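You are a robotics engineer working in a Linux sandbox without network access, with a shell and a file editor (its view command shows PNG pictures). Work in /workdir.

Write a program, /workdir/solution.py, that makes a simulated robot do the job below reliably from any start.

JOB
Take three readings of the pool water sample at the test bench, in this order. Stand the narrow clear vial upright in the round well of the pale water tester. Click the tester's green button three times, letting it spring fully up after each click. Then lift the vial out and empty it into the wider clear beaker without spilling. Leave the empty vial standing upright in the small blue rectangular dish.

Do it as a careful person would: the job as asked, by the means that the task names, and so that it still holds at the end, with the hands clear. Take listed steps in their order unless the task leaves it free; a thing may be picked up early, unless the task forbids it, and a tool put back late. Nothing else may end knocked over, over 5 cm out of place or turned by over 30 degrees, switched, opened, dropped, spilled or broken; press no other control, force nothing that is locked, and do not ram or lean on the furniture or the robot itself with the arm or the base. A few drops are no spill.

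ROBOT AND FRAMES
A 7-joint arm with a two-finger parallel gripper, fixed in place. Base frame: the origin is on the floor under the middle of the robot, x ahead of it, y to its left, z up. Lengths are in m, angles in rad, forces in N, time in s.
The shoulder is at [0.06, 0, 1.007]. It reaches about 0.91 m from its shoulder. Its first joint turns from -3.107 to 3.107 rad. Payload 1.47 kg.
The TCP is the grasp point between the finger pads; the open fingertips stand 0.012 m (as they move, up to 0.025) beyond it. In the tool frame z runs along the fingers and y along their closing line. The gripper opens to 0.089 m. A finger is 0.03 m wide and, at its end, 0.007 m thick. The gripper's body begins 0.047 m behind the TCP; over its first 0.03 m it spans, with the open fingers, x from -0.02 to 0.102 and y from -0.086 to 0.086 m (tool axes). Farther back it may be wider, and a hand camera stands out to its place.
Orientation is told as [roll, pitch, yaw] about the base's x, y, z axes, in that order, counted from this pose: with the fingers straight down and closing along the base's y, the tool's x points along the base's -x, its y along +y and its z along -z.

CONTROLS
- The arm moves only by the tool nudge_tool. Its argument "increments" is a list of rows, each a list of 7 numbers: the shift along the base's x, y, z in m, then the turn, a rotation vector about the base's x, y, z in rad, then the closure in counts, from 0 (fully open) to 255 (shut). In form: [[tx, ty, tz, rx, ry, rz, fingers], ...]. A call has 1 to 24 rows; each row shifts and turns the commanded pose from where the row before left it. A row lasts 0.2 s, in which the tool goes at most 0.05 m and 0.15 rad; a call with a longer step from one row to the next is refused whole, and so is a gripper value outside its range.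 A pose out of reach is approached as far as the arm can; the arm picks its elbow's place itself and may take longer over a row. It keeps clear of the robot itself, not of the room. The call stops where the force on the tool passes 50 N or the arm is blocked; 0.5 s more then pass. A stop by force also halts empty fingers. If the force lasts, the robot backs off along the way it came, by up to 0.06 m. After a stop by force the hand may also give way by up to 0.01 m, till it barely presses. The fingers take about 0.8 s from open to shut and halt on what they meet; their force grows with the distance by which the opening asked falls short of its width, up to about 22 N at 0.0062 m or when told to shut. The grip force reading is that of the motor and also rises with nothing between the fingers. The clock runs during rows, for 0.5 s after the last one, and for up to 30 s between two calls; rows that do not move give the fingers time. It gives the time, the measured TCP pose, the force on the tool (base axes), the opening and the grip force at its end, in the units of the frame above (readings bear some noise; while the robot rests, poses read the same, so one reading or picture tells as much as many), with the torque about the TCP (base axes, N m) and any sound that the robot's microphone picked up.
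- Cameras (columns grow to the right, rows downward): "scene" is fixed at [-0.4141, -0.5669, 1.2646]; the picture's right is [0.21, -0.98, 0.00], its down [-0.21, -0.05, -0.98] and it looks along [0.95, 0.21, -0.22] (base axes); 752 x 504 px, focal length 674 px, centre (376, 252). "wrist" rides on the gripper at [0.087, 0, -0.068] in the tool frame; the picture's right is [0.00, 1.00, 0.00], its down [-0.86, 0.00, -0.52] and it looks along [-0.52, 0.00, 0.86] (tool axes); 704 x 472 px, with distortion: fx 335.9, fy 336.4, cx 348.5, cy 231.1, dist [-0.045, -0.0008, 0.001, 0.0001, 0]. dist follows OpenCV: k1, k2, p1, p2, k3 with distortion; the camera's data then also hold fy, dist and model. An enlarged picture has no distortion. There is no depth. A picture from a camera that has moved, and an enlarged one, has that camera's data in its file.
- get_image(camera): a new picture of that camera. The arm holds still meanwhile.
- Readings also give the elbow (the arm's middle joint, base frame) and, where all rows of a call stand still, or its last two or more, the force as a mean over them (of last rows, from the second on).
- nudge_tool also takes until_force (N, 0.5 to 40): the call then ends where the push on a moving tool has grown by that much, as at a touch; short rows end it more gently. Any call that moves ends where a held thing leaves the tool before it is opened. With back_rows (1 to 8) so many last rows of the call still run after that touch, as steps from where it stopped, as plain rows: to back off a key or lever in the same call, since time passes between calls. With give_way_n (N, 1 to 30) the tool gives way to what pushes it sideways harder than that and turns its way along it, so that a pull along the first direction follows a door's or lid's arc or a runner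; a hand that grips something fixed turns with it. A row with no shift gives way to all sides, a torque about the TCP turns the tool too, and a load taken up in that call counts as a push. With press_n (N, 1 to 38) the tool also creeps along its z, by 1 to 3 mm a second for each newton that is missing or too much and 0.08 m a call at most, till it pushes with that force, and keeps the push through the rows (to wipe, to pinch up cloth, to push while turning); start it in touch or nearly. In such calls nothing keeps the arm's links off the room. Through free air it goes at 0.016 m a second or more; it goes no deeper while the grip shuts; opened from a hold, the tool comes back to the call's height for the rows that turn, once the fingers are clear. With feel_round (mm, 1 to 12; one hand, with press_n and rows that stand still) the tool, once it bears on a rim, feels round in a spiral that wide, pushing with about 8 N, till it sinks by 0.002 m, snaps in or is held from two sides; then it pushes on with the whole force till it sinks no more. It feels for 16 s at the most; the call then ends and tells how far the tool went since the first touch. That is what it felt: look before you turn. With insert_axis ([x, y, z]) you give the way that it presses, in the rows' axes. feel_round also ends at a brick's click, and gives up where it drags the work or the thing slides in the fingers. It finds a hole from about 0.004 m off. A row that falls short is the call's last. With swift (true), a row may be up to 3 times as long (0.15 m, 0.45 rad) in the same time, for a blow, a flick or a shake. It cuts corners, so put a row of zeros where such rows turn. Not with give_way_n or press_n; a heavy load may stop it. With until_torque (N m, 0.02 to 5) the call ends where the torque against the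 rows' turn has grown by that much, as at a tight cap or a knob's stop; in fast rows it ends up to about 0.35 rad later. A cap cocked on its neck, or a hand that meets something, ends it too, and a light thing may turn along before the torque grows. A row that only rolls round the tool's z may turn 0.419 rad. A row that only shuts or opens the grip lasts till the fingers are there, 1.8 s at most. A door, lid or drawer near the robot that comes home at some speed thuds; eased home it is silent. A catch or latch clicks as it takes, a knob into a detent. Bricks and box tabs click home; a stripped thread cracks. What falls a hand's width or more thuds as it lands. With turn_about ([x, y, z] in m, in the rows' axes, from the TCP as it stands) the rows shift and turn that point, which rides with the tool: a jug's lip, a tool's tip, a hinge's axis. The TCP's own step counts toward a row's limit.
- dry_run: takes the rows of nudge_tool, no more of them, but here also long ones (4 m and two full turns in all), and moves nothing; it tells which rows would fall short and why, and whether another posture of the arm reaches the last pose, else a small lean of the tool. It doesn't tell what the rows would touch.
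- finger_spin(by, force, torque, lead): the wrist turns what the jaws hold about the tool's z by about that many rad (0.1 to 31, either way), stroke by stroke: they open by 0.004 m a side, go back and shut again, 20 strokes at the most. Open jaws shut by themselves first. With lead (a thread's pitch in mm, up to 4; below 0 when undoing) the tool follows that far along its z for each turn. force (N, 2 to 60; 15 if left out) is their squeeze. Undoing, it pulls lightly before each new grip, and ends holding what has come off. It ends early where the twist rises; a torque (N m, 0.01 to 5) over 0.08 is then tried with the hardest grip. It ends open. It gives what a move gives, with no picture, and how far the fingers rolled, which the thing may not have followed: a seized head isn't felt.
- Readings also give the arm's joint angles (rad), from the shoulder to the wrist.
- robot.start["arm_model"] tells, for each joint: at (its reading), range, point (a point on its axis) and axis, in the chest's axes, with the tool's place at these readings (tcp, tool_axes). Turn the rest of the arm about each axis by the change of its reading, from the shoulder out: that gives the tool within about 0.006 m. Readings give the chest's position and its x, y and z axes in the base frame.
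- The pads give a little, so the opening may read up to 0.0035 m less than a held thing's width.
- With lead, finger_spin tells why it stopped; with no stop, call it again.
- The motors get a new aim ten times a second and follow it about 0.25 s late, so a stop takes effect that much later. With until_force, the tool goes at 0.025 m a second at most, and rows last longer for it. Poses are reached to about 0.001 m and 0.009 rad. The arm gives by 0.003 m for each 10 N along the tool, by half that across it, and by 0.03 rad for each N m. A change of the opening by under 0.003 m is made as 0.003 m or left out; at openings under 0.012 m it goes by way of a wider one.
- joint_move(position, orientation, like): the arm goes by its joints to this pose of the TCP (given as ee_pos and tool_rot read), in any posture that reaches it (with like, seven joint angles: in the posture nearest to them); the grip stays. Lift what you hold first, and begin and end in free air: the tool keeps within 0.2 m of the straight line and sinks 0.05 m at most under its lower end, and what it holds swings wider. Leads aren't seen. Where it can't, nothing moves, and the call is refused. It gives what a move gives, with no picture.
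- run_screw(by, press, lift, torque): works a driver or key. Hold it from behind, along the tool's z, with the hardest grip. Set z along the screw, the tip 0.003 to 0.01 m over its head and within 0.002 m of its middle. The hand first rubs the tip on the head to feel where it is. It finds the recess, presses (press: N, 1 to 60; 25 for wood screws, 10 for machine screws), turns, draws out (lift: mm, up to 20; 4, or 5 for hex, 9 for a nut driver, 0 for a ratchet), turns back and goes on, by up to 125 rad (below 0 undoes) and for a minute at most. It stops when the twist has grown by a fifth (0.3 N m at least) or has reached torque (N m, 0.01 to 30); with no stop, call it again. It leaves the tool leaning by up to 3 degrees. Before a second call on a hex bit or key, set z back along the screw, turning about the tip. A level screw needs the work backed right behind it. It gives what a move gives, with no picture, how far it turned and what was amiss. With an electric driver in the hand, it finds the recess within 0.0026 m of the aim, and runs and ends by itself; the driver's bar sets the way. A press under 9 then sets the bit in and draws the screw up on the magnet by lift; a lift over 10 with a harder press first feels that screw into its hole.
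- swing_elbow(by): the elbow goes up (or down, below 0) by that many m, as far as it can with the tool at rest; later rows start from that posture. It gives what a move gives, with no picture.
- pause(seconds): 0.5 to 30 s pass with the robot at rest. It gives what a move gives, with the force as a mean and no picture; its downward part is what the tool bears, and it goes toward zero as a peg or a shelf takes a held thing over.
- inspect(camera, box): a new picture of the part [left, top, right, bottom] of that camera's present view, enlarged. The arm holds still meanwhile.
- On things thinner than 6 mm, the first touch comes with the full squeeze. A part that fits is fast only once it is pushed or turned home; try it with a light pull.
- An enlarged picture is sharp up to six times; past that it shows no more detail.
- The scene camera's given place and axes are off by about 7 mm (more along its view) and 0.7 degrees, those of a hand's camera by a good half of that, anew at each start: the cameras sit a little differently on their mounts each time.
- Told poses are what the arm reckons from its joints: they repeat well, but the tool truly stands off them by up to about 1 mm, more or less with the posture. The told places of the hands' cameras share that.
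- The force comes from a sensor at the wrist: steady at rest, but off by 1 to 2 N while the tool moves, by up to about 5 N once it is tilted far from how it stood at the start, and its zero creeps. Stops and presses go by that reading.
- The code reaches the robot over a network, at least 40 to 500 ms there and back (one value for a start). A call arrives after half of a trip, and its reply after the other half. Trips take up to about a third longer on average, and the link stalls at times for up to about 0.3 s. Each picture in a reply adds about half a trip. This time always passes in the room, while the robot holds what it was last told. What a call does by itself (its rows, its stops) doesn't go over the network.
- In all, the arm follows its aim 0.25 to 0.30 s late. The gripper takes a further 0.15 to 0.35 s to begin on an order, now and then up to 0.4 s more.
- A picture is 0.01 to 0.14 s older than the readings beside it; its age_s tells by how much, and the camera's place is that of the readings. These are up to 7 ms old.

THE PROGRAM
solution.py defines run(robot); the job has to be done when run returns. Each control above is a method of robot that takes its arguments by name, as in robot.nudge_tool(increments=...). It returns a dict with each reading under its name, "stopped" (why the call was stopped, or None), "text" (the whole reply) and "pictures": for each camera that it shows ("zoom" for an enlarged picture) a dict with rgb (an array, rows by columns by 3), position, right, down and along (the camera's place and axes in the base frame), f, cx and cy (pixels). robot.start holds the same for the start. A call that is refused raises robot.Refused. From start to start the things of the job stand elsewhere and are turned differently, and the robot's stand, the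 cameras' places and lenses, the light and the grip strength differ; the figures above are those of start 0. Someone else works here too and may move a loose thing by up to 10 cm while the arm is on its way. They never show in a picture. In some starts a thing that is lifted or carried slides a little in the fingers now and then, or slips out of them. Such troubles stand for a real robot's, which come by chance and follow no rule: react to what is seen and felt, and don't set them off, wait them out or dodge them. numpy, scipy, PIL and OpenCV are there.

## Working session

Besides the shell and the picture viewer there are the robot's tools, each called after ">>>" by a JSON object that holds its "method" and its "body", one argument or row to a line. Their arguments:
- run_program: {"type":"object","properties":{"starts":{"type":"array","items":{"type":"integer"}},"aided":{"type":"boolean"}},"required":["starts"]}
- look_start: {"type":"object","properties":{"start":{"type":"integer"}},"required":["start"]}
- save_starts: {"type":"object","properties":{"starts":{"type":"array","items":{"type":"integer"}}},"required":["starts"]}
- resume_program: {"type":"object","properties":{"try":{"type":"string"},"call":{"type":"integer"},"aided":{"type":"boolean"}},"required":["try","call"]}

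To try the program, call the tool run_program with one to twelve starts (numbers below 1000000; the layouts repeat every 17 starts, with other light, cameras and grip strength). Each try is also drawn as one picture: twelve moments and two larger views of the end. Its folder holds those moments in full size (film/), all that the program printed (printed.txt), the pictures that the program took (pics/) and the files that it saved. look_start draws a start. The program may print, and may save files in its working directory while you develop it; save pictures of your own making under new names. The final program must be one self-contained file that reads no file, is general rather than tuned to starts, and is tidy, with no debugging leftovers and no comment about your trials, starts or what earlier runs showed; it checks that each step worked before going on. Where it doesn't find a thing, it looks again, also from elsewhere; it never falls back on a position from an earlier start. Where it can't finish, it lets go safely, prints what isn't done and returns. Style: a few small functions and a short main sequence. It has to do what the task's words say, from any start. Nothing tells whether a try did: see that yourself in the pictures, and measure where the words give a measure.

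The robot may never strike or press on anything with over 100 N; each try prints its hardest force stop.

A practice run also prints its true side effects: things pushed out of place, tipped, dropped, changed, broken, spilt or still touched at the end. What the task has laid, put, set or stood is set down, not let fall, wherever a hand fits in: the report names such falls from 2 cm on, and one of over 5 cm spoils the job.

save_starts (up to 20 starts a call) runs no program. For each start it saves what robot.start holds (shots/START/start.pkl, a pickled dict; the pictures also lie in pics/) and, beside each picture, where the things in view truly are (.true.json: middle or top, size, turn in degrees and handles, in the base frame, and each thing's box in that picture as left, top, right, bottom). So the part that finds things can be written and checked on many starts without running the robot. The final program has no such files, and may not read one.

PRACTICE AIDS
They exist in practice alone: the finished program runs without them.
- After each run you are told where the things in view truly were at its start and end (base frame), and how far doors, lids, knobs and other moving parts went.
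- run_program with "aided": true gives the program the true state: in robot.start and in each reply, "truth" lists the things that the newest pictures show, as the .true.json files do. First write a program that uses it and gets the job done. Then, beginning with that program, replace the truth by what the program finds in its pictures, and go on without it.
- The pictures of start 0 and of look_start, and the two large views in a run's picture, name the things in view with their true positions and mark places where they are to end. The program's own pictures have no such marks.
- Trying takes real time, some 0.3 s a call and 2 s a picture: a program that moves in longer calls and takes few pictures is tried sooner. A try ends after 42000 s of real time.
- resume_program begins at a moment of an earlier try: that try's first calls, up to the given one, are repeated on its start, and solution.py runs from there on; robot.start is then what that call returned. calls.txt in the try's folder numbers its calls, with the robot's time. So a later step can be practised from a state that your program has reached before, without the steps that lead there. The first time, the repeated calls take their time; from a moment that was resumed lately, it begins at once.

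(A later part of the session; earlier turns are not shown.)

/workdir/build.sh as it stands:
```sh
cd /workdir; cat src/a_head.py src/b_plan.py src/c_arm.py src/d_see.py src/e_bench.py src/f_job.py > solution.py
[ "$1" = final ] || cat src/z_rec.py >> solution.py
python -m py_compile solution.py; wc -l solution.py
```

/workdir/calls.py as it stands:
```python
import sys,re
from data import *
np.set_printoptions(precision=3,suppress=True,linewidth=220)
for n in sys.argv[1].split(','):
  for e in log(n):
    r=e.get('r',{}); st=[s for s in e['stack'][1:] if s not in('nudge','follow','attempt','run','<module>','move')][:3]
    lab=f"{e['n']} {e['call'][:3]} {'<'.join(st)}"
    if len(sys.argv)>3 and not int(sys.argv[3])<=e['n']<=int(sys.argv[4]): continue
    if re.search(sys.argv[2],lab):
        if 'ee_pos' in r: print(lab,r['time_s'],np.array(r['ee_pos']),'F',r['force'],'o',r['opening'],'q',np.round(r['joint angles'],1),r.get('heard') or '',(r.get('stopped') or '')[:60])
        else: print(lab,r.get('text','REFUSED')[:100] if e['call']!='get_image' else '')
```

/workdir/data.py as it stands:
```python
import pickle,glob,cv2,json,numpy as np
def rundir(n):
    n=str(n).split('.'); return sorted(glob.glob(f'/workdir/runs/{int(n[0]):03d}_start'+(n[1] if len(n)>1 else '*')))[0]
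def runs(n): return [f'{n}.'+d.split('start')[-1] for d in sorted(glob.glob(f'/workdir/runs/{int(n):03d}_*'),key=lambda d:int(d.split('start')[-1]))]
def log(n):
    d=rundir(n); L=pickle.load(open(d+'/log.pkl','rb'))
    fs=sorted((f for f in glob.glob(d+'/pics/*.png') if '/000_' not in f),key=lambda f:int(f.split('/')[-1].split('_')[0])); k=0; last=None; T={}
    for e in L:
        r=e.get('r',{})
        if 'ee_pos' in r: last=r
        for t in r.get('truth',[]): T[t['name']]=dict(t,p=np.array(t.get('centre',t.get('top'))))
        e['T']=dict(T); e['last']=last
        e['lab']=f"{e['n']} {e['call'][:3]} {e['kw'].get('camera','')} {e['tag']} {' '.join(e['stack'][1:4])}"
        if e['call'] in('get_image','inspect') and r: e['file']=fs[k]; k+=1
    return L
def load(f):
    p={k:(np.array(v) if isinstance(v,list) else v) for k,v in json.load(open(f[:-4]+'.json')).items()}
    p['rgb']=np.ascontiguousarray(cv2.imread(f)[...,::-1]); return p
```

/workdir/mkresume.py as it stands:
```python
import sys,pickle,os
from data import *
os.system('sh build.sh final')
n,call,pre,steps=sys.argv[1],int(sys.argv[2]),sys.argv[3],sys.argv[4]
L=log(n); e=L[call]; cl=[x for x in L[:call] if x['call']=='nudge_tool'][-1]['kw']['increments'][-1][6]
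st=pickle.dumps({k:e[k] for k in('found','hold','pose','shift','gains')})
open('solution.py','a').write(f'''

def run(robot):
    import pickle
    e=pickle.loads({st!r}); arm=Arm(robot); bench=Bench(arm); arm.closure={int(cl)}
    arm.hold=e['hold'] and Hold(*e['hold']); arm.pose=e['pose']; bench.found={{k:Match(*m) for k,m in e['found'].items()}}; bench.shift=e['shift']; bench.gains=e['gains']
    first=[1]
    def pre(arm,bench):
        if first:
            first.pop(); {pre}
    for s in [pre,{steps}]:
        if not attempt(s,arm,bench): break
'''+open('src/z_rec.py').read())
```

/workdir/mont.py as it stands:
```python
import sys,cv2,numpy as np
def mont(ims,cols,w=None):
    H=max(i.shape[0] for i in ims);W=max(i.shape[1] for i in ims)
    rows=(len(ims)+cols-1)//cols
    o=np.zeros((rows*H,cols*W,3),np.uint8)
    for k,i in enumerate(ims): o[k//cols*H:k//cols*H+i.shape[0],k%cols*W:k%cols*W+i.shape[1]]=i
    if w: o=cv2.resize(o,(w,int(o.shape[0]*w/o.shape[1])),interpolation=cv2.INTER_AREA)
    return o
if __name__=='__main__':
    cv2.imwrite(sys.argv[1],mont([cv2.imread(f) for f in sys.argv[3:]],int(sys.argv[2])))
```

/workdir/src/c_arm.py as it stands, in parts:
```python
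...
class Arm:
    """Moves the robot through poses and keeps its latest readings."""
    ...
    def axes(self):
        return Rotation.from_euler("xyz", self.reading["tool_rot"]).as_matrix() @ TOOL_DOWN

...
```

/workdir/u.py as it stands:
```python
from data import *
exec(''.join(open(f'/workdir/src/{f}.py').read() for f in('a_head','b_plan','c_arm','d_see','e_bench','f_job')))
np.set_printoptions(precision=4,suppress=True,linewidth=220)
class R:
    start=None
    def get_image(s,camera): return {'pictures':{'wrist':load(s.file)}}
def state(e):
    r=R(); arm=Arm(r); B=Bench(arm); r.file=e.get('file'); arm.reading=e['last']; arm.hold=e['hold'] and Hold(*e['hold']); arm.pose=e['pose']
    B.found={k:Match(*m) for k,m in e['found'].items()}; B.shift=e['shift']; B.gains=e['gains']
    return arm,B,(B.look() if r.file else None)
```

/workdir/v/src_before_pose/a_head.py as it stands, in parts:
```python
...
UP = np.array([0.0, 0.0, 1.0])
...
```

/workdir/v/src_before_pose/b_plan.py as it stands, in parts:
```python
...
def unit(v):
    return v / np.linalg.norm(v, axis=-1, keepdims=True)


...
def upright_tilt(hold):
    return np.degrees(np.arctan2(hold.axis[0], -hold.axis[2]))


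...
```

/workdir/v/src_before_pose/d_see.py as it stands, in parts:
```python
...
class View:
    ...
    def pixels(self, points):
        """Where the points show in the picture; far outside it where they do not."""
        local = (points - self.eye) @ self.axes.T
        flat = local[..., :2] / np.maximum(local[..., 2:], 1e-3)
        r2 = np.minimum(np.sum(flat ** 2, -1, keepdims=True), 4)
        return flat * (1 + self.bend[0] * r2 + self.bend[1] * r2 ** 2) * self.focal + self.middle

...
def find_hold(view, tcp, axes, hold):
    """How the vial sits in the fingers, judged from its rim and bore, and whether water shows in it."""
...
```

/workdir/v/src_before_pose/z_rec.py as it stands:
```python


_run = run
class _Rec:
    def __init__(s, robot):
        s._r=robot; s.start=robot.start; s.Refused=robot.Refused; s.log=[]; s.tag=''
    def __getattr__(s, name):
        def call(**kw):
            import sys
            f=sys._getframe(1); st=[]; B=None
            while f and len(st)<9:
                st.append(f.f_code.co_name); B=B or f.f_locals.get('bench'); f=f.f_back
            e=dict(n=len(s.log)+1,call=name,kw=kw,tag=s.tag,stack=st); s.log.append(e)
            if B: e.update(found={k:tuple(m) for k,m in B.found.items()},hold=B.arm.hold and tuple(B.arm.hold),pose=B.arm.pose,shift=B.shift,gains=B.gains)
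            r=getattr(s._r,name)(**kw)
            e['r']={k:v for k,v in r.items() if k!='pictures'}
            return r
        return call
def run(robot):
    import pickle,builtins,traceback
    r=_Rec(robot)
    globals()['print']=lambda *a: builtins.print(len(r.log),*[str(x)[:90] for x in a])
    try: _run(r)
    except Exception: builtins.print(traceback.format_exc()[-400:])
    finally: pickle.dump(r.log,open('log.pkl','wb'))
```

>>> {"method": "run_program", "body": {
  "starts": [153,154,155,156,157,158,159,160,161]
}}

```text
start 153: the program ran to its end; ended at 191 s after 115 calls; force stops 0; side effects: none; picture: runs/016_start153/film.png
truly, at the start (base frame, m): sample vial middle [0.451, -0.745, 0.923], turned 180.0 degrees; water tester's well top [0.42, -0.595, 0.895], turned 180.0 degrees; test button middle [0.42, -0.485, 0.925], slid to -0.0 (shut 0.0, open 0.004); pool sample beaker middle [0.564, -0.693, 0.925], turned 118.0 degrees; reagent dish middle [0.322, -0.331, 0.885], turned -69.0 degrees
truly, at the end (base frame, m): sample vial middle [0.321, -0.331, 0.927], turned -111.0 degrees; water tester's well top [0.42, -0.595, 0.895], turned 180.0 degrees; test button middle [0.42, -0.485, 0.925], slid to -0.0 (shut 0.0, open 0.004); pool sample beaker middle [0.564, -0.693, 0.925], turned 118.0 degrees; reagent dish middle [0.322, -0.331, 0.885], turned -69.0 degrees
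truly, parts that move: test button slides from 0 (shut) to 4 (open) mm: -0 at the start, -0 to 4 on the way, -0 at the end; unions drawer slides from 0 (shut) to 121 (open) mm: 0 at the start, 0 to 0 on the way, 0 at the end; socket switch turns from -7 (shut) to 7 (open) degrees: -7 at the start, -7 to -7 on the way, -7 at the end; caps drawer slides from 0 (shut) to 121 (open) mm: 0 at the start, 0 to 0 on the way, 0 at the end; corks drawer slides from 0 (shut) to 121 (open) mm: 0 at the start, 0 to 0 on the way, 0 at the end; can press lever turns from 0 (shut) to 80 (open) degrees: -0 at the start, -0 to -0 on the way, -0 at the end
115 Done.

start 154: the program ran to its end; ended at 228 s after 166 calls; force stops 0; side effects: vial is still touched; picture: runs/016_start154/film.png
truly, at the start (base frame, m): sample vial middle [0.567, -0.447, 0.923], turned -137.0 degrees; water tester's well top [0.435, -0.406, 0.895], turned -135.0 degrees; test button middle [0.357, -0.329, 0.925], slid to -0.0 (shut 0.0, open 0.004); pool sample beaker middle [0.697, -0.243, 0.925], turned -131.0 degrees; reagent dish middle [0.244, -0.711, 0.885], turned -86.0 degrees
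truly, at the end (base frame, m): sample vial middle [0.365, -0.331, 1.172], turned -155.0 degrees; water tester's well top [0.435, -0.406, 0.895], turned -135.0 degrees; test button middle [0.357, -0.329, 0.925], slid to -0.0 (shut 0.0, open 0.004); pool sample beaker middle [0.697, -0.243, 0.925], turned -131.0 degrees; reagent dish middle [0.244, -0.711, 0.885], turned -86.0 degrees; unions drawer middle [0.691, -0.436, 1.264], slid to 0.0 (shut 0.0, open 0.121); caps drawer middle [0.691, -0.436, 1.364], slid to 0.0 (shut 0.0, open 0.121); pH reducer bottle middle [0.484, -0.635, 1.47], turned -135.0 degrees; hooks drawer middle [0.691, -0.436, 1.464], slid to 0.0 (shut 0.0, open 0.121); corks drawer middle [0.804, -0.323, 1.264], slid to 0.0 (shut 0.0, open 0.121)
truly, parts that move: test button slides from 0 (shut) to 4 (open) mm: -0 at the start, -0 to -0 on the way, -0 at the end; unions drawer slides from 0 (shut) to 121 (open) mm: 0 at the start, 0 to 0 on the way, 0 at the end; caps drawer slides from 0 (shut) to 121 (open) mm: 0 at the start, 0 to 0 on the way, 0 at the end; hooks drawer slides from 0 (shut) to 121 (open) mm: 0 at the start, 0 to 0 on the way, 0 at the end; corks drawer slides from 0 (shut) to 121 (open) mm: 0 at the start, 0 to 0 on the way, 0 at the end; keys drawer slides from 0 (shut) to 121 (open) mm: 0 at the start, 0 to 0 on the way, 0 at the end; pins drawer slides from 0 (shut) to 121 (open) mm: 0 at the start, 0 to 0 on the way, 0 at the end; nuts drawer slides from 0 (shut) to 121 (open) mm: 0 at the start, 0 to 0 on the way, 0 at the end
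39 load_tester: the vial has slid down in the fingers
69 load_tester: the vial did not come down on its foot
78 load_tester: the vial did not come down on its foot
87 load_tester: the vial did not come down on its foot
96 load_tester: the vial did not come down on its foot
105 load_tester: the vial did not come down on its foot
114 load_tester: the vial did not come down on its foot
123 load_tester: the vial did not come down on its foot
127 let_go: the vial did not come down on its foot
132 let_go: the vial did not come down on its foot
138 let_go: the vial did not come down on its foot
143 let_go: the vial did not come down on its foot
148 let_go: the vial did not come down on its foot
154 let_go: the vial did not come down on its foot
159 let_go: the vial did not come down on its foot
164 let_go: the vial did not come down on its foot
166 Not done: load_tester, click, click, click, empty_vial, park_vial

start 155: the program ran to its end; ended at 212 s after 116 calls; force stops 0; side effects: none; picture: runs/016_start155/film.png
truly, at the start (base frame, m): sample vial middle [0.238, 0.278, 0.923], turned 152.0 degrees; water tester's well top [0.477, 0.435, 0.895], turned -45.0 degrees; test button middle [0.4, 0.357, 0.925], slid to -0.0 (shut 0.0, open 0.004); pool sample beaker middle [0.393, 0.561, 0.925], turned 151.0 degrees; reagent dish middle [0.407, 0.165, 0.885], turned 19.0 degrees
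truly, at the end (base frame, m): sample vial middle [0.406, 0.165, 0.927], turned 158.0 degrees; water tester's well top [0.477, 0.435, 0.895], turned -45.0 degrees; test button middle [0.4, 0.357, 0.925], slid to -0.0 (shut 0.0, open 0.004); pool sample beaker middle [0.393, 0.561, 0.925], turned 151.0 degrees; reagent dish middle [0.407, 0.165, 0.885], turned 19.0 degrees; golf trolley battery middle [0.708, 0.156, 0.945], turned -45.0 degrees
truly, parts that move: test button slides from 0 (shut) to 4 (open) mm: -0 at the start, -0 to 4 on the way, -0 at the end; unions drawer slides from 0 (shut) to 121 (open) mm: 0 at the start, 0 to 0 on the way, 0 at the end; caps drawer slides from 0 (shut) to 121 (open) mm: 0 at the start, 0 to 0 on the way, 0 at the end; can press lever turns from 0 (shut) to 80 (open) degrees: -0 at the start, -0 to -0 on the way, -0 at the end; reagent drawer slides from 0 (shut) to 361 (open) mm: 0 at the start, 0 to 0 on the way, 0 at the end
116 Done.

start 156: the program ran to its end; ended at 170 s after 133 calls; force stops 0; side effects: none; picture: runs/016_start156/film.png
truly, at the start (base frame, m): sample vial middle [0.287, 0.585, 0.923], turned -7.0 degrees; water tester's well top [0.477, 0.435, 0.895], turned -45.0 degrees; test button middle [0.4, 0.357, 0.925], slid to -0.0 (shut 0.0, open 0.004); pool sample beaker middle [0.26, 0.752, 0.925], turned -108.0 degrees; reagent dish middle [0.75, 0.415, 0.885], turned 165.0 degrees
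truly, at the end (base frame, m): sample vial middle [0.476, 0.433, 0.939], turned -27.0 degrees; water tester's well top [0.477, 0.435, 0.895], turned -45.0 degrees; test button middle [0.4, 0.357, 0.925], slid to -0.0 (shut 0.0, open 0.004); pool sample beaker middle [0.26, 0.752, 0.925], turned -108.0 degrees; reagent dish middle [0.75, 0.415, 0.885], turned 165.0 degrees; unions drawer middle [0.507, 0.691, 1.264], slid to 0.0 (shut 0.0, open 0.121); caps drawer middle [0.507, 0.691, 1.364], slid to 0.0 (shut 0.0, open 0.121); pH reducer bottle middle [0.706, 0.484, 1.47], turned -45.0 degrees
truly, parts that move: test button slides from 0 (shut) to 4 (open) mm: -0 at the start, -0 to -0 on the way, -0 at the end; unions drawer slides from 0 (shut) to 121 (open) mm: 0 at the start, 0 to 0 on the way, 0 at the end; caps drawer slides from 0 (shut) to 121 (open) mm: 0 at the start, 0 to 0 on the way, 0 at the end; reagent drawer slides from 0 (shut) to 361 (open) mm: 0 at the start, 0 to 0 on the way, 0 at the end; corks drawer slides from 0 (shut) to 121 (open) mm: 0 at the start, 0 to 0 on the way, 0 at the end; keys drawer slides from 0 (shut) to 121 (open) mm: 0 at the start, 0 to 0 on the way, 0 at the end; pins drawer slides from 0 (shut) to 121 (open) mm: 0 at the start, 0 to 0 on the way, 0 at the end; can press lever turns from 0 (shut) to 80 (open) degrees: -0 at the start, -0 to -0 on the way, -0 at the end
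47 load_tester: the vial did not come down on its foot
56 load_tester: the vial did not come down on its foot
65 load_tester: the vial did not come down on its foot
74 load_tester: the vial did not come down on its foot
84 load_tester: the vial did not come down on its foot
93 load_tester: the vial did not come down on its foot
103 load_tester: the vial did not come down on its foot
113 load_tester: the vial did not come down on its foot
117 let_go: the vial did not come down on its foot
122 let_go: the vial did not come down on its foot
133 Not done: load_tester, click, click, click, empty_vial, park_vial

start 157: the program ran to its end; ended at 219 s after 137 calls; force stops 0; side effects: none; picture: runs/016_start157/film.png
truly, at the start (base frame, m): sample vial middle [0.215, 0.344, 0.923], turned -14.0 degrees; water tester's well top [0.619, 0.293, 0.895], turned -45.0 degrees; test button middle [0.541, 0.216, 0.925], slid to -0.0 (shut 0.0, open 0.004); pool sample beaker middle [0.654, 0.494, 0.925], turned -75.0 degrees; reagent dish middle [0.386, 0.116, 0.885], turned 178.0 degrees
truly, at the end (base frame, m): sample vial middle [0.387, 0.116, 0.927], turned -61.0 degrees; water tester's well top [0.619, 0.293, 0.895], turned -45.0 degrees; test button middle [0.541, 0.216, 0.925], slid to -0.0 (shut 0.0, open 0.004); pool sample beaker middle [0.654, 0.494, 0.925], turned -75.0 degrees; reagent dish middle [0.386, 0.116, 0.885], turned 178.0 degrees; unions drawer middle [0.648, 0.549, 1.264], slid to 0.0 (shut 0.0, open 0.121)
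truly, parts that move: test button slides from 0 (shut) to 4 (open) mm: -0 at the start, -0 to 4 on the way, -0 at the end; unions drawer slides from 0 (shut) to 121 (open) mm: 0 at the start, 0 to 0 on the way, 0 at the end; reagent drawer slides from 0 (shut) to 361 (open) mm: 0 at the start, 0 to 0 on the way, 0 at the end; caps drawer slides from 0 (shut) to 121 (open) mm: 0 at the start, 0 to 0 on the way, 0 at the end; corks drawer slides from 0 (shut) to 121 (open) mm: 0 at the start, 0 to 0 on the way, 0 at the end; keys drawer slides from 0 (shut) to 121 (open) mm: 0 at the start, 0 to 0 on the way, 0 at the end; can press lever turns from 0 (shut) to 80 (open) degrees: -0 at the start, -0 to -0 on the way, -0 at the end
39 load_tester: the vial has slid down in the fingers
137 Done.

start 158: the program ran to its end; ended at 195 s after 114 calls; force stops 0; side effects: none; picture: runs/016_start158/film.png
truly, at the start (base frame, m): sample vial middle [0.289, 0.79, 0.923], turned -11.0 degrees; water tester's well top [0.336, 0.576, 0.895], turned -45.0 degrees; test button middle [0.258, 0.498, 0.925], slid to -0.0 (shut 0.0, open 0.004); pool sample beaker middle [0.415, 0.646, 0.925], turned -34.0 degrees; reagent dish middle [0.622, 0.615, 0.885], turned -37.0 degrees
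truly, at the end (base frame, m): sample vial middle [0.622, 0.616, 0.926], turned -25.0 degrees; water tester's well top [0.336, 0.576, 0.895], turned -45.0 degrees; test button middle [0.258, 0.498, 0.925], slid to -0.0 (shut 0.0, open 0.004); pool sample beaker middle [0.415, 0.646, 0.925], turned -34.0 degrees; reagent dish middle [0.622, 0.615, 0.885], turned -37.0 degrees; pH reducer bottle middle [0.564, 0.625, 1.47], turned -45.0 degrees
truly, parts that move: test button slides from 0 (shut) to 4 (open) mm: -0 at the start, -0 to 4 on the way, -0 at the end; reagent drawer slides from 0 (shut) to 361 (open) mm: 0 at the start, 0 to 0 on the way, 0 at the end; unions drawer slides from 0 (shut) to 121 (open) mm: 0 at the start, 0 to 0 on the way, 0 at the end; caps drawer slides from 0 (shut) to 121 (open) mm: 0 at the start, 0 to 0 on the way, 0 at the end; corks drawer slides from 0 (shut) to 121 (open) mm: 0 at the start, 0 to 0 on the way, 0 at the end; keys drawer slides from 0 (shut) to 121 (open) mm: 0 at the start, 0 to 0 on the way, 0 at the end; can press lever turns from 0 (shut) to 80 (open) degrees: -0 at the start, -0 to -0 on the way, -0 at the end; nuts drawer slides from 0 (shut) to 121 (open) mm: 0 at the start, 0 to 0 on the way, 0 at the end
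114 Done.

start 159: the program ran to its end; ended at 270 s after 167 calls; force stops 0; side effects: none; picture: runs/016_start159/film.png
truly, at the start (base frame, m): sample vial middle [0.563, -0.592, 0.923], turned 177.0 degrees; water tester's well top [0.32, -0.795, 0.895], turned 180.0 degrees; test button middle [0.32, -0.685, 0.925], slid to -0.0 (shut 0.0, open 0.004); pool sample beaker middle [0.656, -0.58, 0.925], turned -147.0 degrees; reagent dish middle [0.323, -0.514, 0.885], turned 134.0 degrees
truly, at the end (base frame, m): sample vial middle [0.633, -0.55, 0.932], turned 171.0 degrees; water tester's well top [0.32, -0.795, 0.895], turned 180.0 degrees; test button middle [0.32, -0.685, 0.925], slid to -0.0 (shut 0.0, open 0.004); pool sample beaker middle [0.638, -0.559, 0.925], turned -150.0 degrees; reagent dish middle [0.323, -0.514, 0.885], turned 134.0 degrees
truly, parts that move: test button slides from 0 (shut) to 4 (open) mm: -0 at the start, -0 to 4 on the way, -0 at the end; reagent drawer slides from 0 (shut) to 361 (open) mm: 0 at the start, 0 to 0 on the way, 0 at the end; unions drawer slides from 0 (shut) to 121 (open) mm: 0 at the start, 0 to 0 on the way, 0 at the end; caps drawer slides from 0 (shut) to 121 (open) mm: 0 at the start, 0 to 0 on the way, 0 at the end; corks drawer slides from 0 (shut) to 121 (open) mm: 0 at the start, 0 to 0 on the way, 0 at the end; keys drawer slides from 0 (shut) to 121 (open) mm: 0 at the start, 0 to 0 on the way, 0 at the end; can press lever turns from 0 (shut) to 80 (open) degrees: -0 at the start, -0 to -0 on the way, -0 at the end
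87 empty_vial: the beaker is not where it should be
96 empty_vial: the beaker is not where it should be
105 empty_vial: the beaker is not where it should be
114 empty_vial: the beaker is not where it should be
123 empty_vial: the beaker is not where it should be
132 empty_vial: the beaker is not where it should be
141 empty_vial: the beaker is not where it should be
150 empty_vial: the beaker is not where it should be
152 let_go: the arm stopped: the pose was not reached
154 let_go: the arm stopped: the pose was not reached
164 let_go: the vial has been moved
167 Not done: empty_vial, park_vial

start 160: the program ran to its end; ended at 203 s after 115 calls; force stops 0; side effects: none; picture: runs/016_start160/film.png
truly, at the start (base frame, m): sample vial middle [0.784, 0.249, 0.923], turned 62.0 degrees; water tester's well top [0.718, -0.123, 0.895], turned -135.0 degrees; test button middle [0.64, -0.046, 0.925], slid to -0.0 (shut 0.0, open 0.004); pool sample beaker middle [0.65, 0.059, 0.925], turned 66.0 degrees; reagent dish middle [0.489, -0.075, 0.885], turned 87.0 degrees
truly, at the end (base frame, m): sample vial middle [0.489, -0.076, 0.927], turned 73.0 degrees; water tester's well top [0.718, -0.123, 0.895], turned -135.0 degrees; test button middle [0.64, -0.046, 0.925], slid to -0.0 (shut 0.0, open 0.004); pool sample beaker middle [0.65, 0.059, 0.925], turned 66.0 degrees; reagent dish middle [0.489, -0.075, 0.885], turned 87.0 degrees; golf trolley battery middle [0.407, -0.322, 0.945], turned -135.0 degrees
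truly, parts that move: test button slides from 0 (shut) to 4 (open) mm: -0 at the start, -0 to 4 on the way, -0 at the end; unions drawer slides from 0 (shut) to 121 (open) mm: 0 at the start, 0 to 0 on the way, 0 at the end; socket switch turns from -7 (shut) to 7 (open) degrees: -7 at the start, -7 to -7 on the way, -7 at the end; second socket switch turns from -7 (shut) to 7 (open) degrees: 7 at the start, 7 to 7 on the way, 7 at the end; caps drawer slides from 0 (shut) to 121 (open) mm: 0 at the start, 0 to 0 on the way, 0 at the end; corks drawer slides from 0 (shut) to 121 (open) mm: 0 at the start, 0 to 0 on the way, 0 at the end; can press lever turns from 0 (shut) to 80 (open) degrees: -0 at the start, -0 to -0 on the way, -0 at the end
115 Done.

start 161: the program ran to its end; ended at 224 s after 124 calls; force stops 0; side effects: none; picture: runs/016_start161/film.png
truly, at the start (base frame, m): sample vial middle [-0.009, 0.546, 0.923], turned -45.0 degrees; water tester's well top [0.18, 0.595, 0.895], turned 0.0 degrees; test button middle [0.18, 0.485, 0.925], slid to -0.0 (shut 0.0, open 0.004); pool sample beaker middle [0.07, 0.772, 0.925], turned -162.0 degrees; reagent dish middle [0.46, 0.388, 0.885], turned 73.0 degrees
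truly, at the end (base frame, m): sample vial middle [0.46, 0.387, 0.927], turned -87.0 degrees; water tester's well top [0.18, 0.595, 0.895], turned 0.0 degrees; test button middle [0.18, 0.485, 0.925], slid to -0.0 (shut 0.0, open 0.004); pool sample beaker middle [0.07, 0.772, 0.925], turned -162.0 degrees; reagent dish middle [0.46, 0.388, 0.885], turned 73.0 degrees; golf trolley battery middle [0.54, 0.575, 0.945], turned 0.0 degrees
truly, parts that move: test button slides from 0 (shut) to 4 (open) mm: -0 at the start, -0 to 4 on the way, -0 at the end; unions drawer slides from 0 (shut) to 121 (open) mm: 0 at the start, 0 to 0 on the way, 0 at the end; caps drawer slides from 0 (shut) to 121 (open) mm: 0 at the start, 0 to 0 on the way, 0 at the end; corks drawer slides from 0 (shut) to 121 (open) mm: 0 at the start, 0 to 0 on the way, 0 at the end; keys drawer slides from 0 (shut) to 121 (open) mm: 0 at the start, 0 to 0 on the way, 0 at the end; can press lever turns from 0 (shut) to 80 (open) degrees: -0 at the start, -0 to -0 on the way, -0 at the end; pins drawer slides from 0 (shut) to 121 (open) mm: 0 at the start, 0 to 0 on the way, 0 at the end; bulbs drawer slides from 0 (shut) to 121 (open) mm: 0 at the start, 0 to 0 on the way, 0 at the end
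47 load_tester: the vial did not come down on its foot
124 Done.
```

```bash
cd /workdir && cat holds.py show.py; python holds.py 16 | cut -c1-400
```

```text
from u import *
import sys
for k in sys.argv[1].split(','):
  for n in (runs(k) if '.' not in k else [k]):
    last=None; o=[]
    for e in log(n):
        h=e.get('hold')
        if h and (last is None or not np.array_equal(h[0],last)):
            d=h[0]-GRIP_POINT; o.append(('|' if last is None else '')+'%d:%.0f/%.0f'%(e['n'],d@h[1]*1e3,upright_tilt(Hold(*h))))
        last=h and h[0]
    print(n,*o)
import sys,cv2,re
from mont import mont
from data import *
ims=[]
for n in sys.argv[1].split(','):
  for e in log(n):
    if 'file' in e and re.search(sys.argv[2],e['lab']):
        im=cv2.imread(e['file']); s=float(sys.argv[4]) if len(sys.argv)>4 else .55; im=cv2.resize(im,None,fx=s,fy=s,interpolation=cv2.INTER_AREA); cv2.putText(im,n+':'+e['lab'],(3,14),0,.45,(0,255,255)); ims.append(im)
cv2.imwrite('v/a.png',mont(ims,int(sys.argv[3])));print(len(ims))
16.153 |37:27/45 40:26/45 44:26/45 48:27/45 |79:27/50 82:27/50 87:26/48 95:26/48 99:26/48 103:26/48 108:26/48
16.154 |37:27/30 40:10/28 44:11/26 |59:27/30 62:27/29 66:27/27 70:28/28 75:27/27 79:28/28 84:27/28 88:28/28 93:27/27 97:28/28 102:27/28 106:28/28 111:28/28 115:28/28 120:27/27 124:28/28 128:28/28 133:23/25 139:24/24 144:24/24 149:24/25 155:24/24 160:24/25 165:24/8
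16.155 |37:27/30 40:29/28 44:29/29 48:29/28 |79:27/50 82:28/50 88:28/49 96:28/49 101:28/50 105:28/50 109:28/50
16.156 |37:27/30 40:28/38 44:26/28 48:29/29 53:29/28 57:30/29 62:29/28 66:29/29 71:29/28 75:29/29 80:29/28 85:29/29 90:29/29 94:29/30 99:29/29 104:30/30 109:29/29 114:30/31 118:29/31 123:30/32 128:29/32
16.157 |37:27/30 40:-8/36 44:-16/34 |59:27/30 62:28/35 66:27/29 70:29/28 |101:27/50 104:27/50 109:27/49 117:27/49 122:27/49 126:27/50 130:27/50
16.158 |37:27/40 40:28/40 44:28/40 48:28/40 |79:27/45 82:27/45 87:28/45 95:28/45 99:28/45 103:27/45 107:27/45
16.159 |37:27/45 40:28/45 44:28/45 48:28/45 |79:27/45 82:27/45 87:28/46 96:28/46 105:28/46 114:28/46 123:28/46 132:28/46 141:28/46 150:28/46 160:-7/46
16.160 |37:27/40 40:28/41 44:28/41 48:28/41 |79:27/45 82:27/45 88:26/44 96:27/44 100:27/45 104:27/44 108:26/44
16.161 |37:27/30 40:28/28 44:29/27 48:29/29 53:28/29 57:28/28 |88:27/50 91:28/50 96:27/50 104:28/50 109:28/50 113:28/50 117:28/51
```

```bash
cd /workdir && python calls.py 16.156 'nud|get' 34 56 | cut -c1-170; python calls.py 16.154 'nud|get' 34 69 | cut -c1-170
```

```text
34 nud pick_up<load_tester 43.0 [0.284 0.579 0.947] F [0.0, 0.2, 0.4] o 0.0679 q [ 1.   0.2  0.2  2.  -0.1  0.4  0.1]  
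35 nud grip<pick_up<load_tester 44.8 [0.284 0.579 0.946] F [0.2, 0.1, 0.3] o 0.048 q [ 1.   0.2  0.2  2.  -0.1  0.4  0.1]  
36 nud grip<pick_up<load_tester 46.8 [0.284 0.579 0.946] F [0.3, -0.1, 0.4] o 0.0391 q [ 1.   0.2  0.2  2.  -0.1  0.4  0.1]  
37 nud pick_up<load_tester 49.0 [0.284 0.58  1.007] F [0.2, 0.0, -0.5] o 0.0391 q [ 0.9  0.2  0.3  1.9 -0.1  0.5  0.1]  
39 get pick_up<load_tester<_run_code 
41 nud start_plan<carry_to<load_tester 55.1 [0.475 0.432 1.021] F [-0.1, 0.0, -0.4] o 0.0391 q [ 0.8  0.1  0.1  2.  -0.6  0.5  0.9]  
43 get carry_to<load_tester<_run_code 
44 nud set_down<load_tester 59.3 [0.472 0.432 1.009] F [0.1, 0.0, -0.5] o 0.0391 q [ 0.8  0.1  0.1  1.9 -0.4  0.7  0.7]  
45 nud set_down<load_tester<_run_code 61.5 [0.472 0.432 0.993] F [0.0, 0.1, 0.5] o 0.0391 q [ 0.8  0.1  0.1  2.  -0.4  0.6  0.7]  stopped in row 8: the force on the tool 
47 get set_down<load_tester<_run_code 
48 nud recover<_run_code<_run_module_as_main 65.0 [0.471 0.432 1.03 ] F [0.2, -0.2, -0.6] o 0.0391 q [ 0.8  0.1  0.1  1.9 -0.3  0.7  0.7]  
50 nud start_plan<carry_to<load_tester 67.2 [0.472 0.429 1.02 ] F [0.1, 0.1, -0.5] o 0.0391 q [ 0.7  0.1  0.1  2.  -0.   0.6  0. ]  
52 get carry_to<load_tester<_run_code 
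53 nud set_down<load_tester 70.6 [0.473 0.429 1.006] F [0.2, 0.1, -0.5] o 0.0391 q [ 0.7  0.1  0.1  2.  -0.   0.6  0. ]  
54 nud set_down<load_tester<_run_code 72.6 [0.473 0.429 0.994] F [0.1, -0.1, 0.5] o 0.0391 q [ 0.7  0.1  0.1  2.  -0.   0.5  0. ]  stopped in row 7: the force on the tool
56 get set_down<load_tester<_run_code 
34 nud pick_up<load_tester 47.1 [ 0.563 -0.443  0.947] F [0.6, 0.4, -0.2] o 0.068 q [-1.   0.4  0.3  1.8 -0.2  0.4  0.2]  
35 nud grip<pick_up<load_tester 49.1 [ 0.563 -0.443  0.946] F [0.5, 0.4, -0.6] o 0.0479 q [-1.   0.4  0.3  1.8 -0.2  0.4  0.2]  
36 nud grip<pick_up<load_tester 51.0 [ 0.563 -0.443  0.946] F [0.3, 0.3, -0.5] o 0.0403 q [-1.   0.4  0.3  1.8 -0.2  0.4  0.2]  
37 nud pick_up<load_tester 53.2 [ 0.563 -0.443  1.007] F [0.5, 0.5, -1.1] o 0.0396 q [-1.   0.3  0.3  1.7 -0.2  0.6  0.1]  
39 get pick_up<load_tester<_run_code 
40 nud set_down<let_go<recover 56.9 [ 0.564 -0.444  1.007] F [0.2, 0.4, -0.9] o 0.0396 q [-1.   0.3  0.3  1.7 -0.2  0.6  0.1]  
41 nud set_down<let_go<recover 60.3 [ 0.564 -0.445  0.964] F [0.3, 0.7, 0.4] o 0.0396 q [-1.   0.4  0.3  1.7 -0.2  0.5  0.1]  stopped in row 14: the force on the tool cha
43 get set_down<let_go<recover 
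44 nud grip<set_down<let_go 64.3 [ 0.564 -0.445  0.964] F [0.6, 0.3, -0.2] o 0.068 q [-1.   0.4  0.3  1.7 -0.2  0.5  0.1]  
45 nud set_down<let_go<recover 66.6 [ 0.563 -0.443  1.024] F [0.4, 0.3, -0.4] o 0.068 q [-1.   0.3  0.3  1.7 -0.2  0.7  0.1]  
47 get set_down<let_go<recover 
48 nud recover<_run_code<_run_module_as_main 69.5 [ 0.563 -0.444  1.031] F [0.4, 0.1, -0.3] o 0.068 q [-1.   0.3  0.3  1.6 -0.2  0.7  0.1]  
50 nud start_plan<pick_up<load_tester 71.0 [ 0.56  -0.441  1.006] F [0.6, 0.3, -0.3] o 0.068 q [-1.   0.3  0.3  1.7 -0.2  0.6  0.1]  
52 get pick_up<load_tester<_run_code 
53 nud pick_up<load_tester 75.2 [ 0.56  -0.442  0.946] F [0.3, 0.3, -0.2] o 0.068 q [-1.   0.4  0.3  1.8 -0.2  0.4  0.1]  
55 get pick_up<load_tester<_run_code 
56 nud pick_up<load_tester 78.2 [ 0.561 -0.441  0.947] F [0.3, 0.3, -0.4] o 0.068 q [-1.   0.4  0.3  1.8 -0.2  0.4  0.1]  
57 nud grip<pick_up<load_tester 80.3 [ 0.561 -0.441  0.947] F [0.4, 0.3, -0.4] o 0.0479 q [-1.   0.4  0.3  1.8 -0.2  0.4  0.1]  
58 nud grip<pick_up<load_tester 82.1 [ 0.561 -0.441  0.947] F [0.3, 0.4, -0.3] o 0.0396 q [-1.   0.4  0.3  1.8 -0.2  0.4  0.1]  
59 nud pick_up<load_tester 84.4 [ 0.56  -0.442  1.006] F [0.5, 0.3, -0.9] o 0.0396 q [-1.   0.3  0.3  1.7 -0.2  0.6  0.1]  
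61 get pick_up<load_tester<_run_code 
63 nud start_plan<carry_to<load_tester 89.3 [ 0.429 -0.401  1.023] F [0.5, -0.2, -1.0] o 0.0389 q [-1.  -0.1  0.2  2.2  0.   0.5 -0. ]  
65 get carry_to<load_tester<_run_code 
66 nud set_down<load_tester 93.0 [ 0.43  -0.402  1.008] F [0.3, 0.3, -0.9] o 0.0389 q [-1.  -0.1  0.2  2.2  0.   0.6 -0. ]  
67 nud set_down<load_tester<_run_code 95.1 [ 0.43  -0.402  0.995] F [0.4, 0.5, 0.2] o 0.0389 q [-1.  -0.1  0.2  2.2  0.   0.5 -0. ]  stopped in row 7: the force on the to
69 get set_down<load_tester<_run_code 
```

```bash
cd /workdir && cat > t17.py <<'E'
from u import *
from mont import mont
import sys
ims=[]
for a in sys.argv[1:]:
    n,c=a.split(':'); e=log(n)[int(c)-1]; Arm.settle=lambda s:None; arm,B,v=state(e); im=cv2.imread(e['file']); K=2
    im=cv2.resize(im,None,fx=K,fy=K,interpolation=cv2.INTER_CUBIC)
    def ring(c,ax,r,col):
        u=unit(np.cross(ax,(.3,.8,.1)));w=np.cross(ax,u)
        for t in np.linspace(0,6.28,36): cv2.circle(im,tuple(((v.pixels(c+r*(np.cos(t)*u+np.sin(t)*w))+.5)*K).astype(int).tolist()),1,col,-1)
    if arm.hold:
        h,_=find_hold(v,arm.tcp,arm.axes,arm.hold); print(a,'mouth',h.mouth*1e3,'prev',arm.hold.mouth*1e3,upright_tilt(h),'world',arm.tcp+arm.axes@h.mouth,'well',B.found['well'].point)
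        ring(arm.tcp+arm.axes@h.mouth,arm.axes@h.axis,.0194,(0,0,255)); ring(arm.tcp+arm.axes@(h.mouth-.085*h.axis),arm.axes@h.axis,.0194,(0,255,255))
    ring(B.found['well'].point,UP,.0252,(0,255,0))
    if 'beaker' in B.found: ring(B.found['beaker'].point,UP,.0387,(255,0,255))
    ims.append(im[100:900,330:1070])
cv2.imwrite('v/a.png',mont(ims,2))
E
python t17.py 16.156:39 16.156:47 16.154:69 16.157:39
```

```text
Traceback (most recent call last):
  File "/workdir/t17.py", line 6, in <module>
    n,c=a.split(':'); e=log(n)[int(c)-1]; Arm.settle=lambda s:None; arm,B,v=state(e); im=cv2.imread(e['file']); K=2
                                                                            ~~~~~^^^
  File "/workdir/u.py", line 8, in state
    r=R(); arm=Arm(r); B=Bench(arm); r.file=e.get('file'); arm.reading=e['last']; arm.hold=e['hold'] and Hold(*e['hold']); arm.pose=e['pose']
                                                                                                                           ^^^^^^^^
AttributeError: property 'pose' of 'Arm' object has no setter
```

View /workdir/v/a.png

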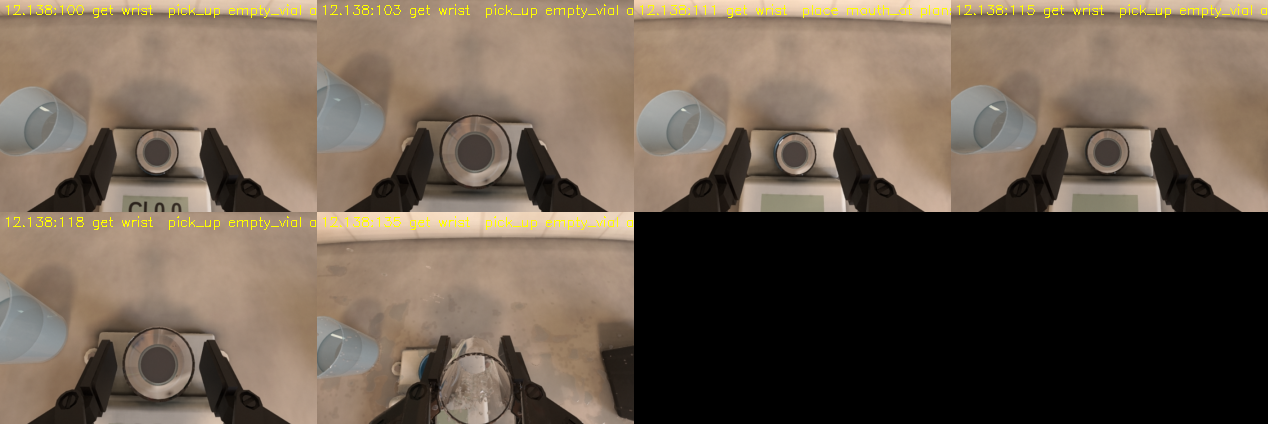

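```bash
cd /workdir && sed -i "s/; arm.pose=e\['pose'\]//" u.py mkresume.py && python t17.py 16.156:39 16.156:47 16.154:69 16.157:39
```

```text
16.156:39 mouth [ 14.6276   0.     -13.8863] prev [ 13.5      0.     -13.3827] 37.8832505009942 world [0.2863 0.585  1.0263] well [0.4772 0.434  0.928 ]
16.156:47 mouth [ 15.6279   0.     -14.5445] prev [ 13.322    0.     -12.3681] 28.598370502266462 world [0.4782 0.435  1.0135] well [0.4772 0.434  0.928 ]
16.154:69 mouth [ 13.9364   0.     -14.3117] prev [ 12.7207   0.     -13.8128] 27.881275141538623 world [ 0.433  -0.406   1.0138] well [ 0.4327 -0.4053  0.928 ]
16.157:39 mouth [-6.1264  0.     15.7005] prev [ 13.5      0.     -13.3827] 35.852955578131485 world [0.2156 0.3418 0.9898] well [0.6203 0.2906 0.928 ]
```

View /workdir/v/a.png

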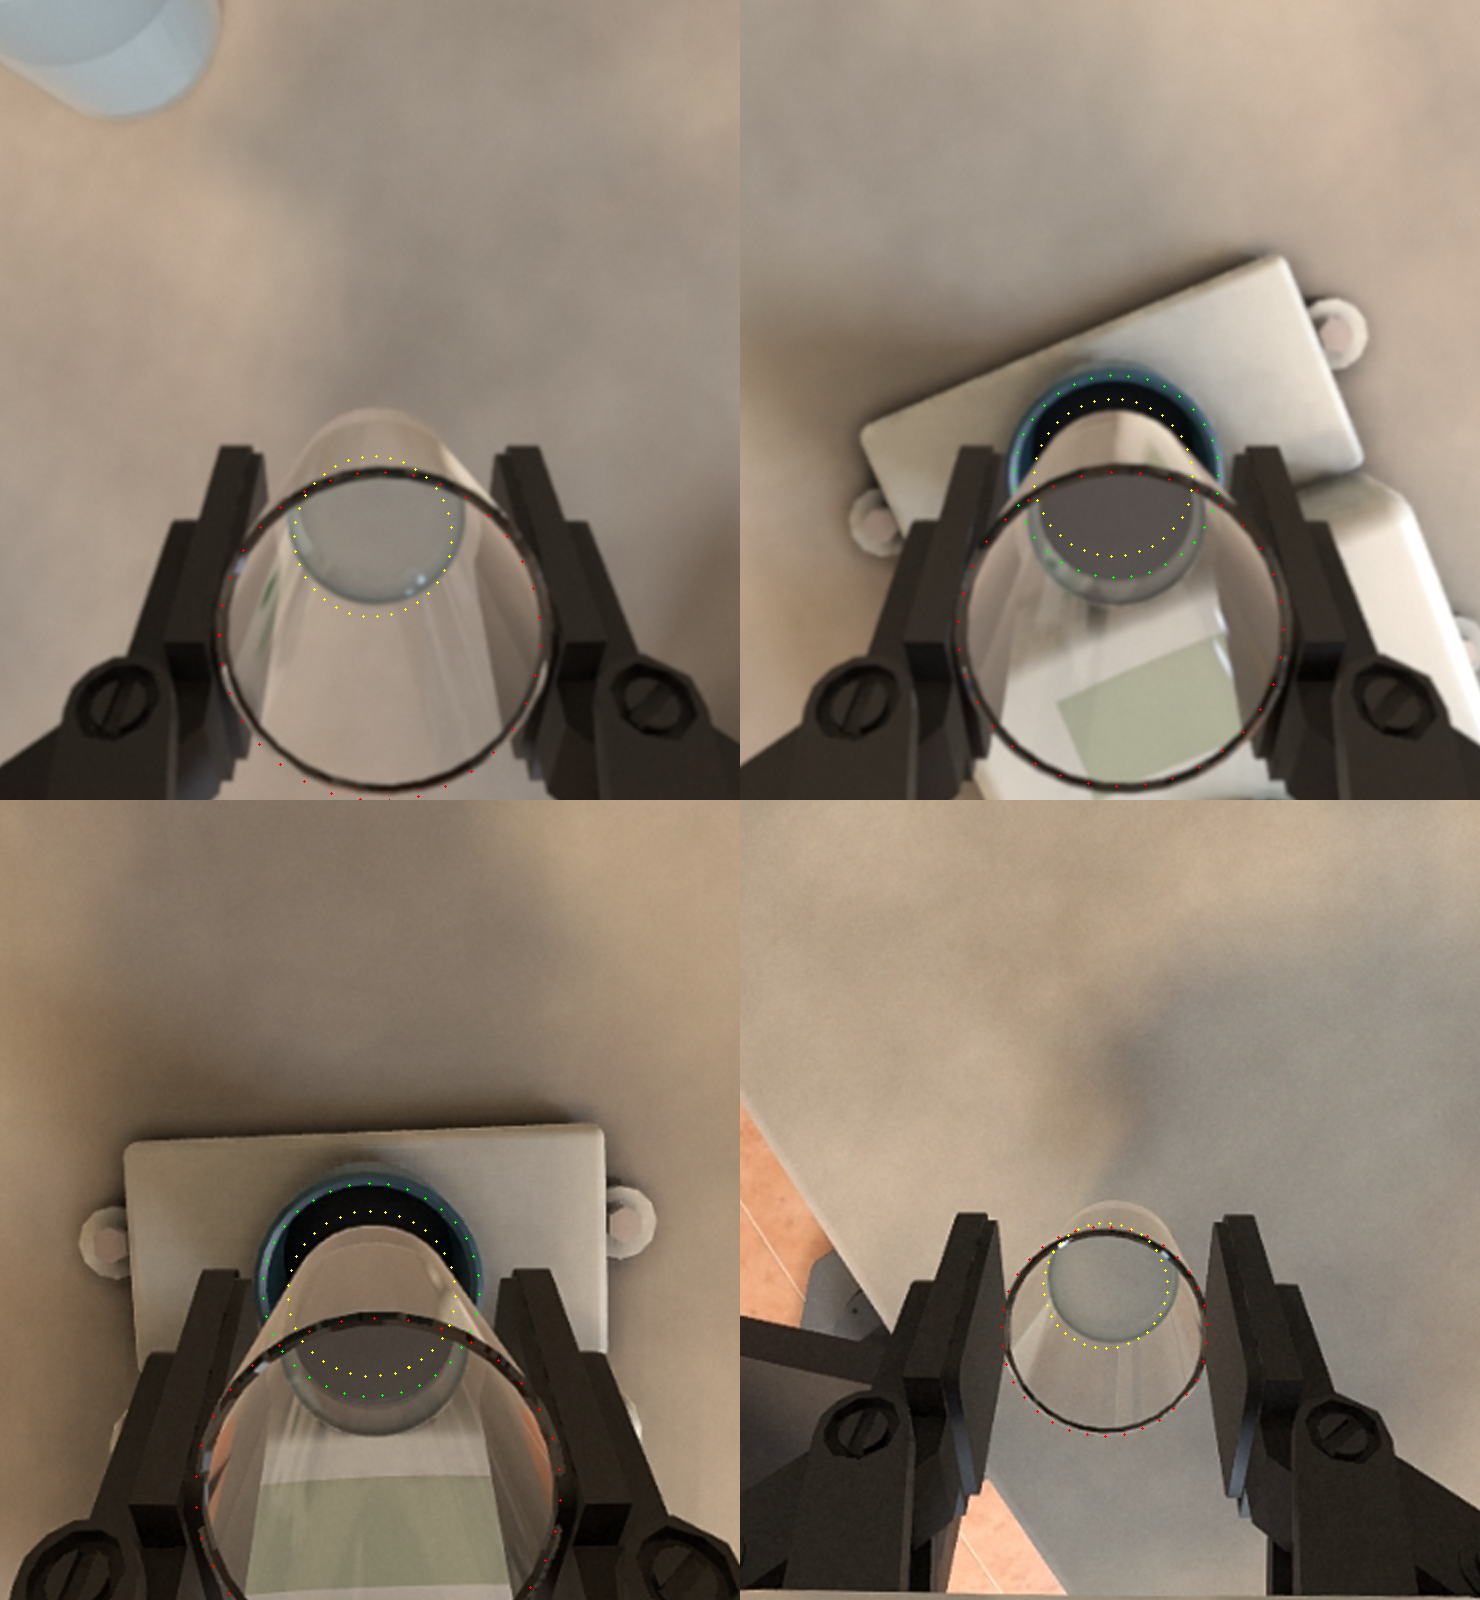

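```bash
cd /workdir && python calls.py 16.159 'nud|get' 78 98 | cut -c1-170;  python calls.py 16.159 'nud|get' 146 167 | cut -c1-190; python t17.py 16.159:86 16.159:90 16.159:159 16.159:149
```

```text
78 nud grip<pick_up<empty_vial 114.3 [ 0.317 -0.789  0.961] F [0.0, -0.2, 0.8] o 0.0403 q [-1.3  0.9  0.1  1.1 -0.2  0.4  0.1]  
79 nud pick_up<empty_vial 116.6 [ 0.317 -0.788  1.021] F [0.3, 0.1, -0.2] o 0.0403 q [-1.4  0.8  0.2  1.  -0.2  0.5  0.1]  
81 get pick_up<empty_vial<_run_code 
83 nud start_plan<empty_vial 124.4 [ 0.668 -0.516  1.044] F [0.5, -0.1, -0.1] o 0.0403 q [-1.2  0.9  0.7  1.  -0.1  0.7 -0.7]  
84 nud empty_vial<_run_code 129.5 [ 0.688 -0.542  1.038] F [0.4, 0.0, -0.1] o 0.0403 q [-1.2  1.   0.8  1.1  0.2  0.4 -0.3]  
86 get empty_vial<_run_code<_run_module_as_main 
87 nud empty_vial<_run_code 135.7 [ 0.667 -0.516  1.043] F [0.6, 0.1, -0.2] o 0.0403 q [-1.2  0.9  0.7  1.  -0.1  0.7 -0.7]  
88 nud recover<_run_code<_run_module_as_main 137.0 [ 0.667 -0.515  1.043] F [0.5, -0.2, -0.3] o 0.0403 q [-1.2  0.9  0.7  1.  -0.1  0.7 -0.7]  
90 get place<plans_for<empty_vial 
92 nud start_plan<empty_vial 139.7 [ 0.667 -0.516  1.041] F [0.5, -0.2, 0.1] o 0.0403 q [-1.2  0.9  0.8  1.1 -0.1  0.7 -0.7]  
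93 nud empty_vial<_run_code 144.8 [ 0.687 -0.54   1.037] F [0.8, 0.2, 0.4] o 0.0403 q [-1.3  1.   0.8  1.1  0.2  0.4 -0.2]  
95 get empty_vial<_run_code<_run_module_as_main 
96 nud empty_vial<_run_code 151.2 [ 0.666 -0.515  1.043] F [0.6, 0.1, 0.2] o 0.0403 q [-1.2  0.9  0.7  1.1 -0.1  0.7 -0.7]  
97 nud recover<_run_code<_run_module_as_main 152.4 [ 0.666 -0.515  1.042] F [0.7, 0.1, 0.0] o 0.0403 q [-1.2  0.9  0.7  1.1 -0.1  0.7 -0.7]  
146 nud start_plan<empty_vial 232.4 [ 0.667 -0.515  1.042] F [0.3, -0.1, 0.1] o 0.0403 q [-1.2  0.9  0.7  1.1 -0.1  0.7 -0.7]  
147 nud empty_vial<_run_code 237.5 [ 0.687 -0.541  1.038] F [0.4, 0.1, 0.4] o 0.0403 q [-1.3  1.   0.8  1.1  0.2  0.4 -0.3]  
149 get empty_vial<_run_code<_run_module_as_main 
150 nud empty_vial<_run_code 243.9 [ 0.666 -0.516  1.043] F [0.4, -0.2, 0.2] o 0.0403 q [-1.2  0.9  0.7  1.1 -0.1  0.7 -0.7]  
152 nud start_plan<carry_to<let_go 246.9 [ 0.643 -0.549  1.035] F [3.2, 5.1, 25.2] o 0.0403 q [-0.9  0.7  0.2  1.3 -0.2  0.4  0.2]  
153 nud recover<_run_code<_run_module_as_main 248.2 [ 0.643 -0.549  1.035] F [3.3, 5.2, 25.1] o 0.0403 q [-0.9  0.7  0.2  1.3 -0.2  0.4  0.2]  
154 nud set_down<let_go 250.2 [ 0.63  -0.566  0.981] F [-1.5, -3.9, 18.2] o 0.0385 q [-0.9  0.7  0.2  1.3 -0.3  0.3  0.2]  
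155 nud recover<_run_code<_run_module_as_main 252.2 [ 0.631 -0.559  1.006] F [0.0, -0.1, 0.4] o 0.0385 q [-0.9  0.7  0.2  1.3 -0.3  0.4  0.2]  
156 nud set_down<let_go 253.7 [ 0.637 -0.554  0.989] F [0.1, -0.1, 0.3] o 0.0385 q [-0.9  0.7  0.2  1.3 -0.3  0.3  0.2]  
157 nud set_down<let_go<_run_code 255.6 [ 0.637 -0.555  0.98 ] F [0.7, 0.0, 1.0] o 0.0385 q [-0.9  0.7  0.2  1.3 -0.3  0.3  0.2]  stopped in row 7: the force on the tool changed by as much a
159 get set_down<let_go<_run_code 
160 nud grip<set_down<let_go 260.2 [ 0.637 -0.554  0.983] F [0.9, -0.6, 4.0] o 0.0693 q [-0.9  0.7  0.2  1.3 -0.3  0.3  0.2]  
161 nud set_down<let_go 261.8 [ 0.637 -0.554  1.002] F [0.2, -0.2, 0.8] o 0.0675 q [-0.9  0.7  0.2  1.3 -0.3  0.3  0.2]  
164 get set_down<let_go<_run_code 
165 nud recover<_run_code<_run_module_as_main 266.3 [ 0.637 -0.554  1.031] F [0.0, 0.2, 1.1] o 0.0675 q [-0.9  0.7  0.2  1.3 -0.3  0.4  0.2]  
167 nud start_plan<withdraw 270.2 [ 0.385 -0.312  1.199] F [-0.4, 0.1, 1.4] o 0.0675 q [-1.  -0.6  0.2  2.3  0.2  0.7 -0.1]  
16.159:86 mouth [19.8786  0.     -9.7158] prev [18.9299  0.     -9.2538] 45.62790294387106 world [ 0.684  -0.5554  1.0547] well [ 0.3186 -0.7948  0.928 ]
16.159:90 mouth [19.7037  0.     -9.8946] prev [19.8786  0.     -9.7158] 45.2846993065718 world [ 0.6743 -0.5159  1.0638] well [ 0.3186 -0.7948  0.928 ]
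16.159:159 mouth [-4.4709 -0.     15.4442] prev [19.7305  0.     -9.8671] 45.634060364120735 world [ 0.643  -0.5602  0.9659] well [ 0.3186 -0.7948  0.928 ]
16.159:149 mouth [19.7305  0.     -9.8671] prev [19.969   0.     -9.6234] 45.634060364120735 world [ 0.6828 -0.5545  1.0541] well [ 0.3186 -0.7948  0.928 ]
```

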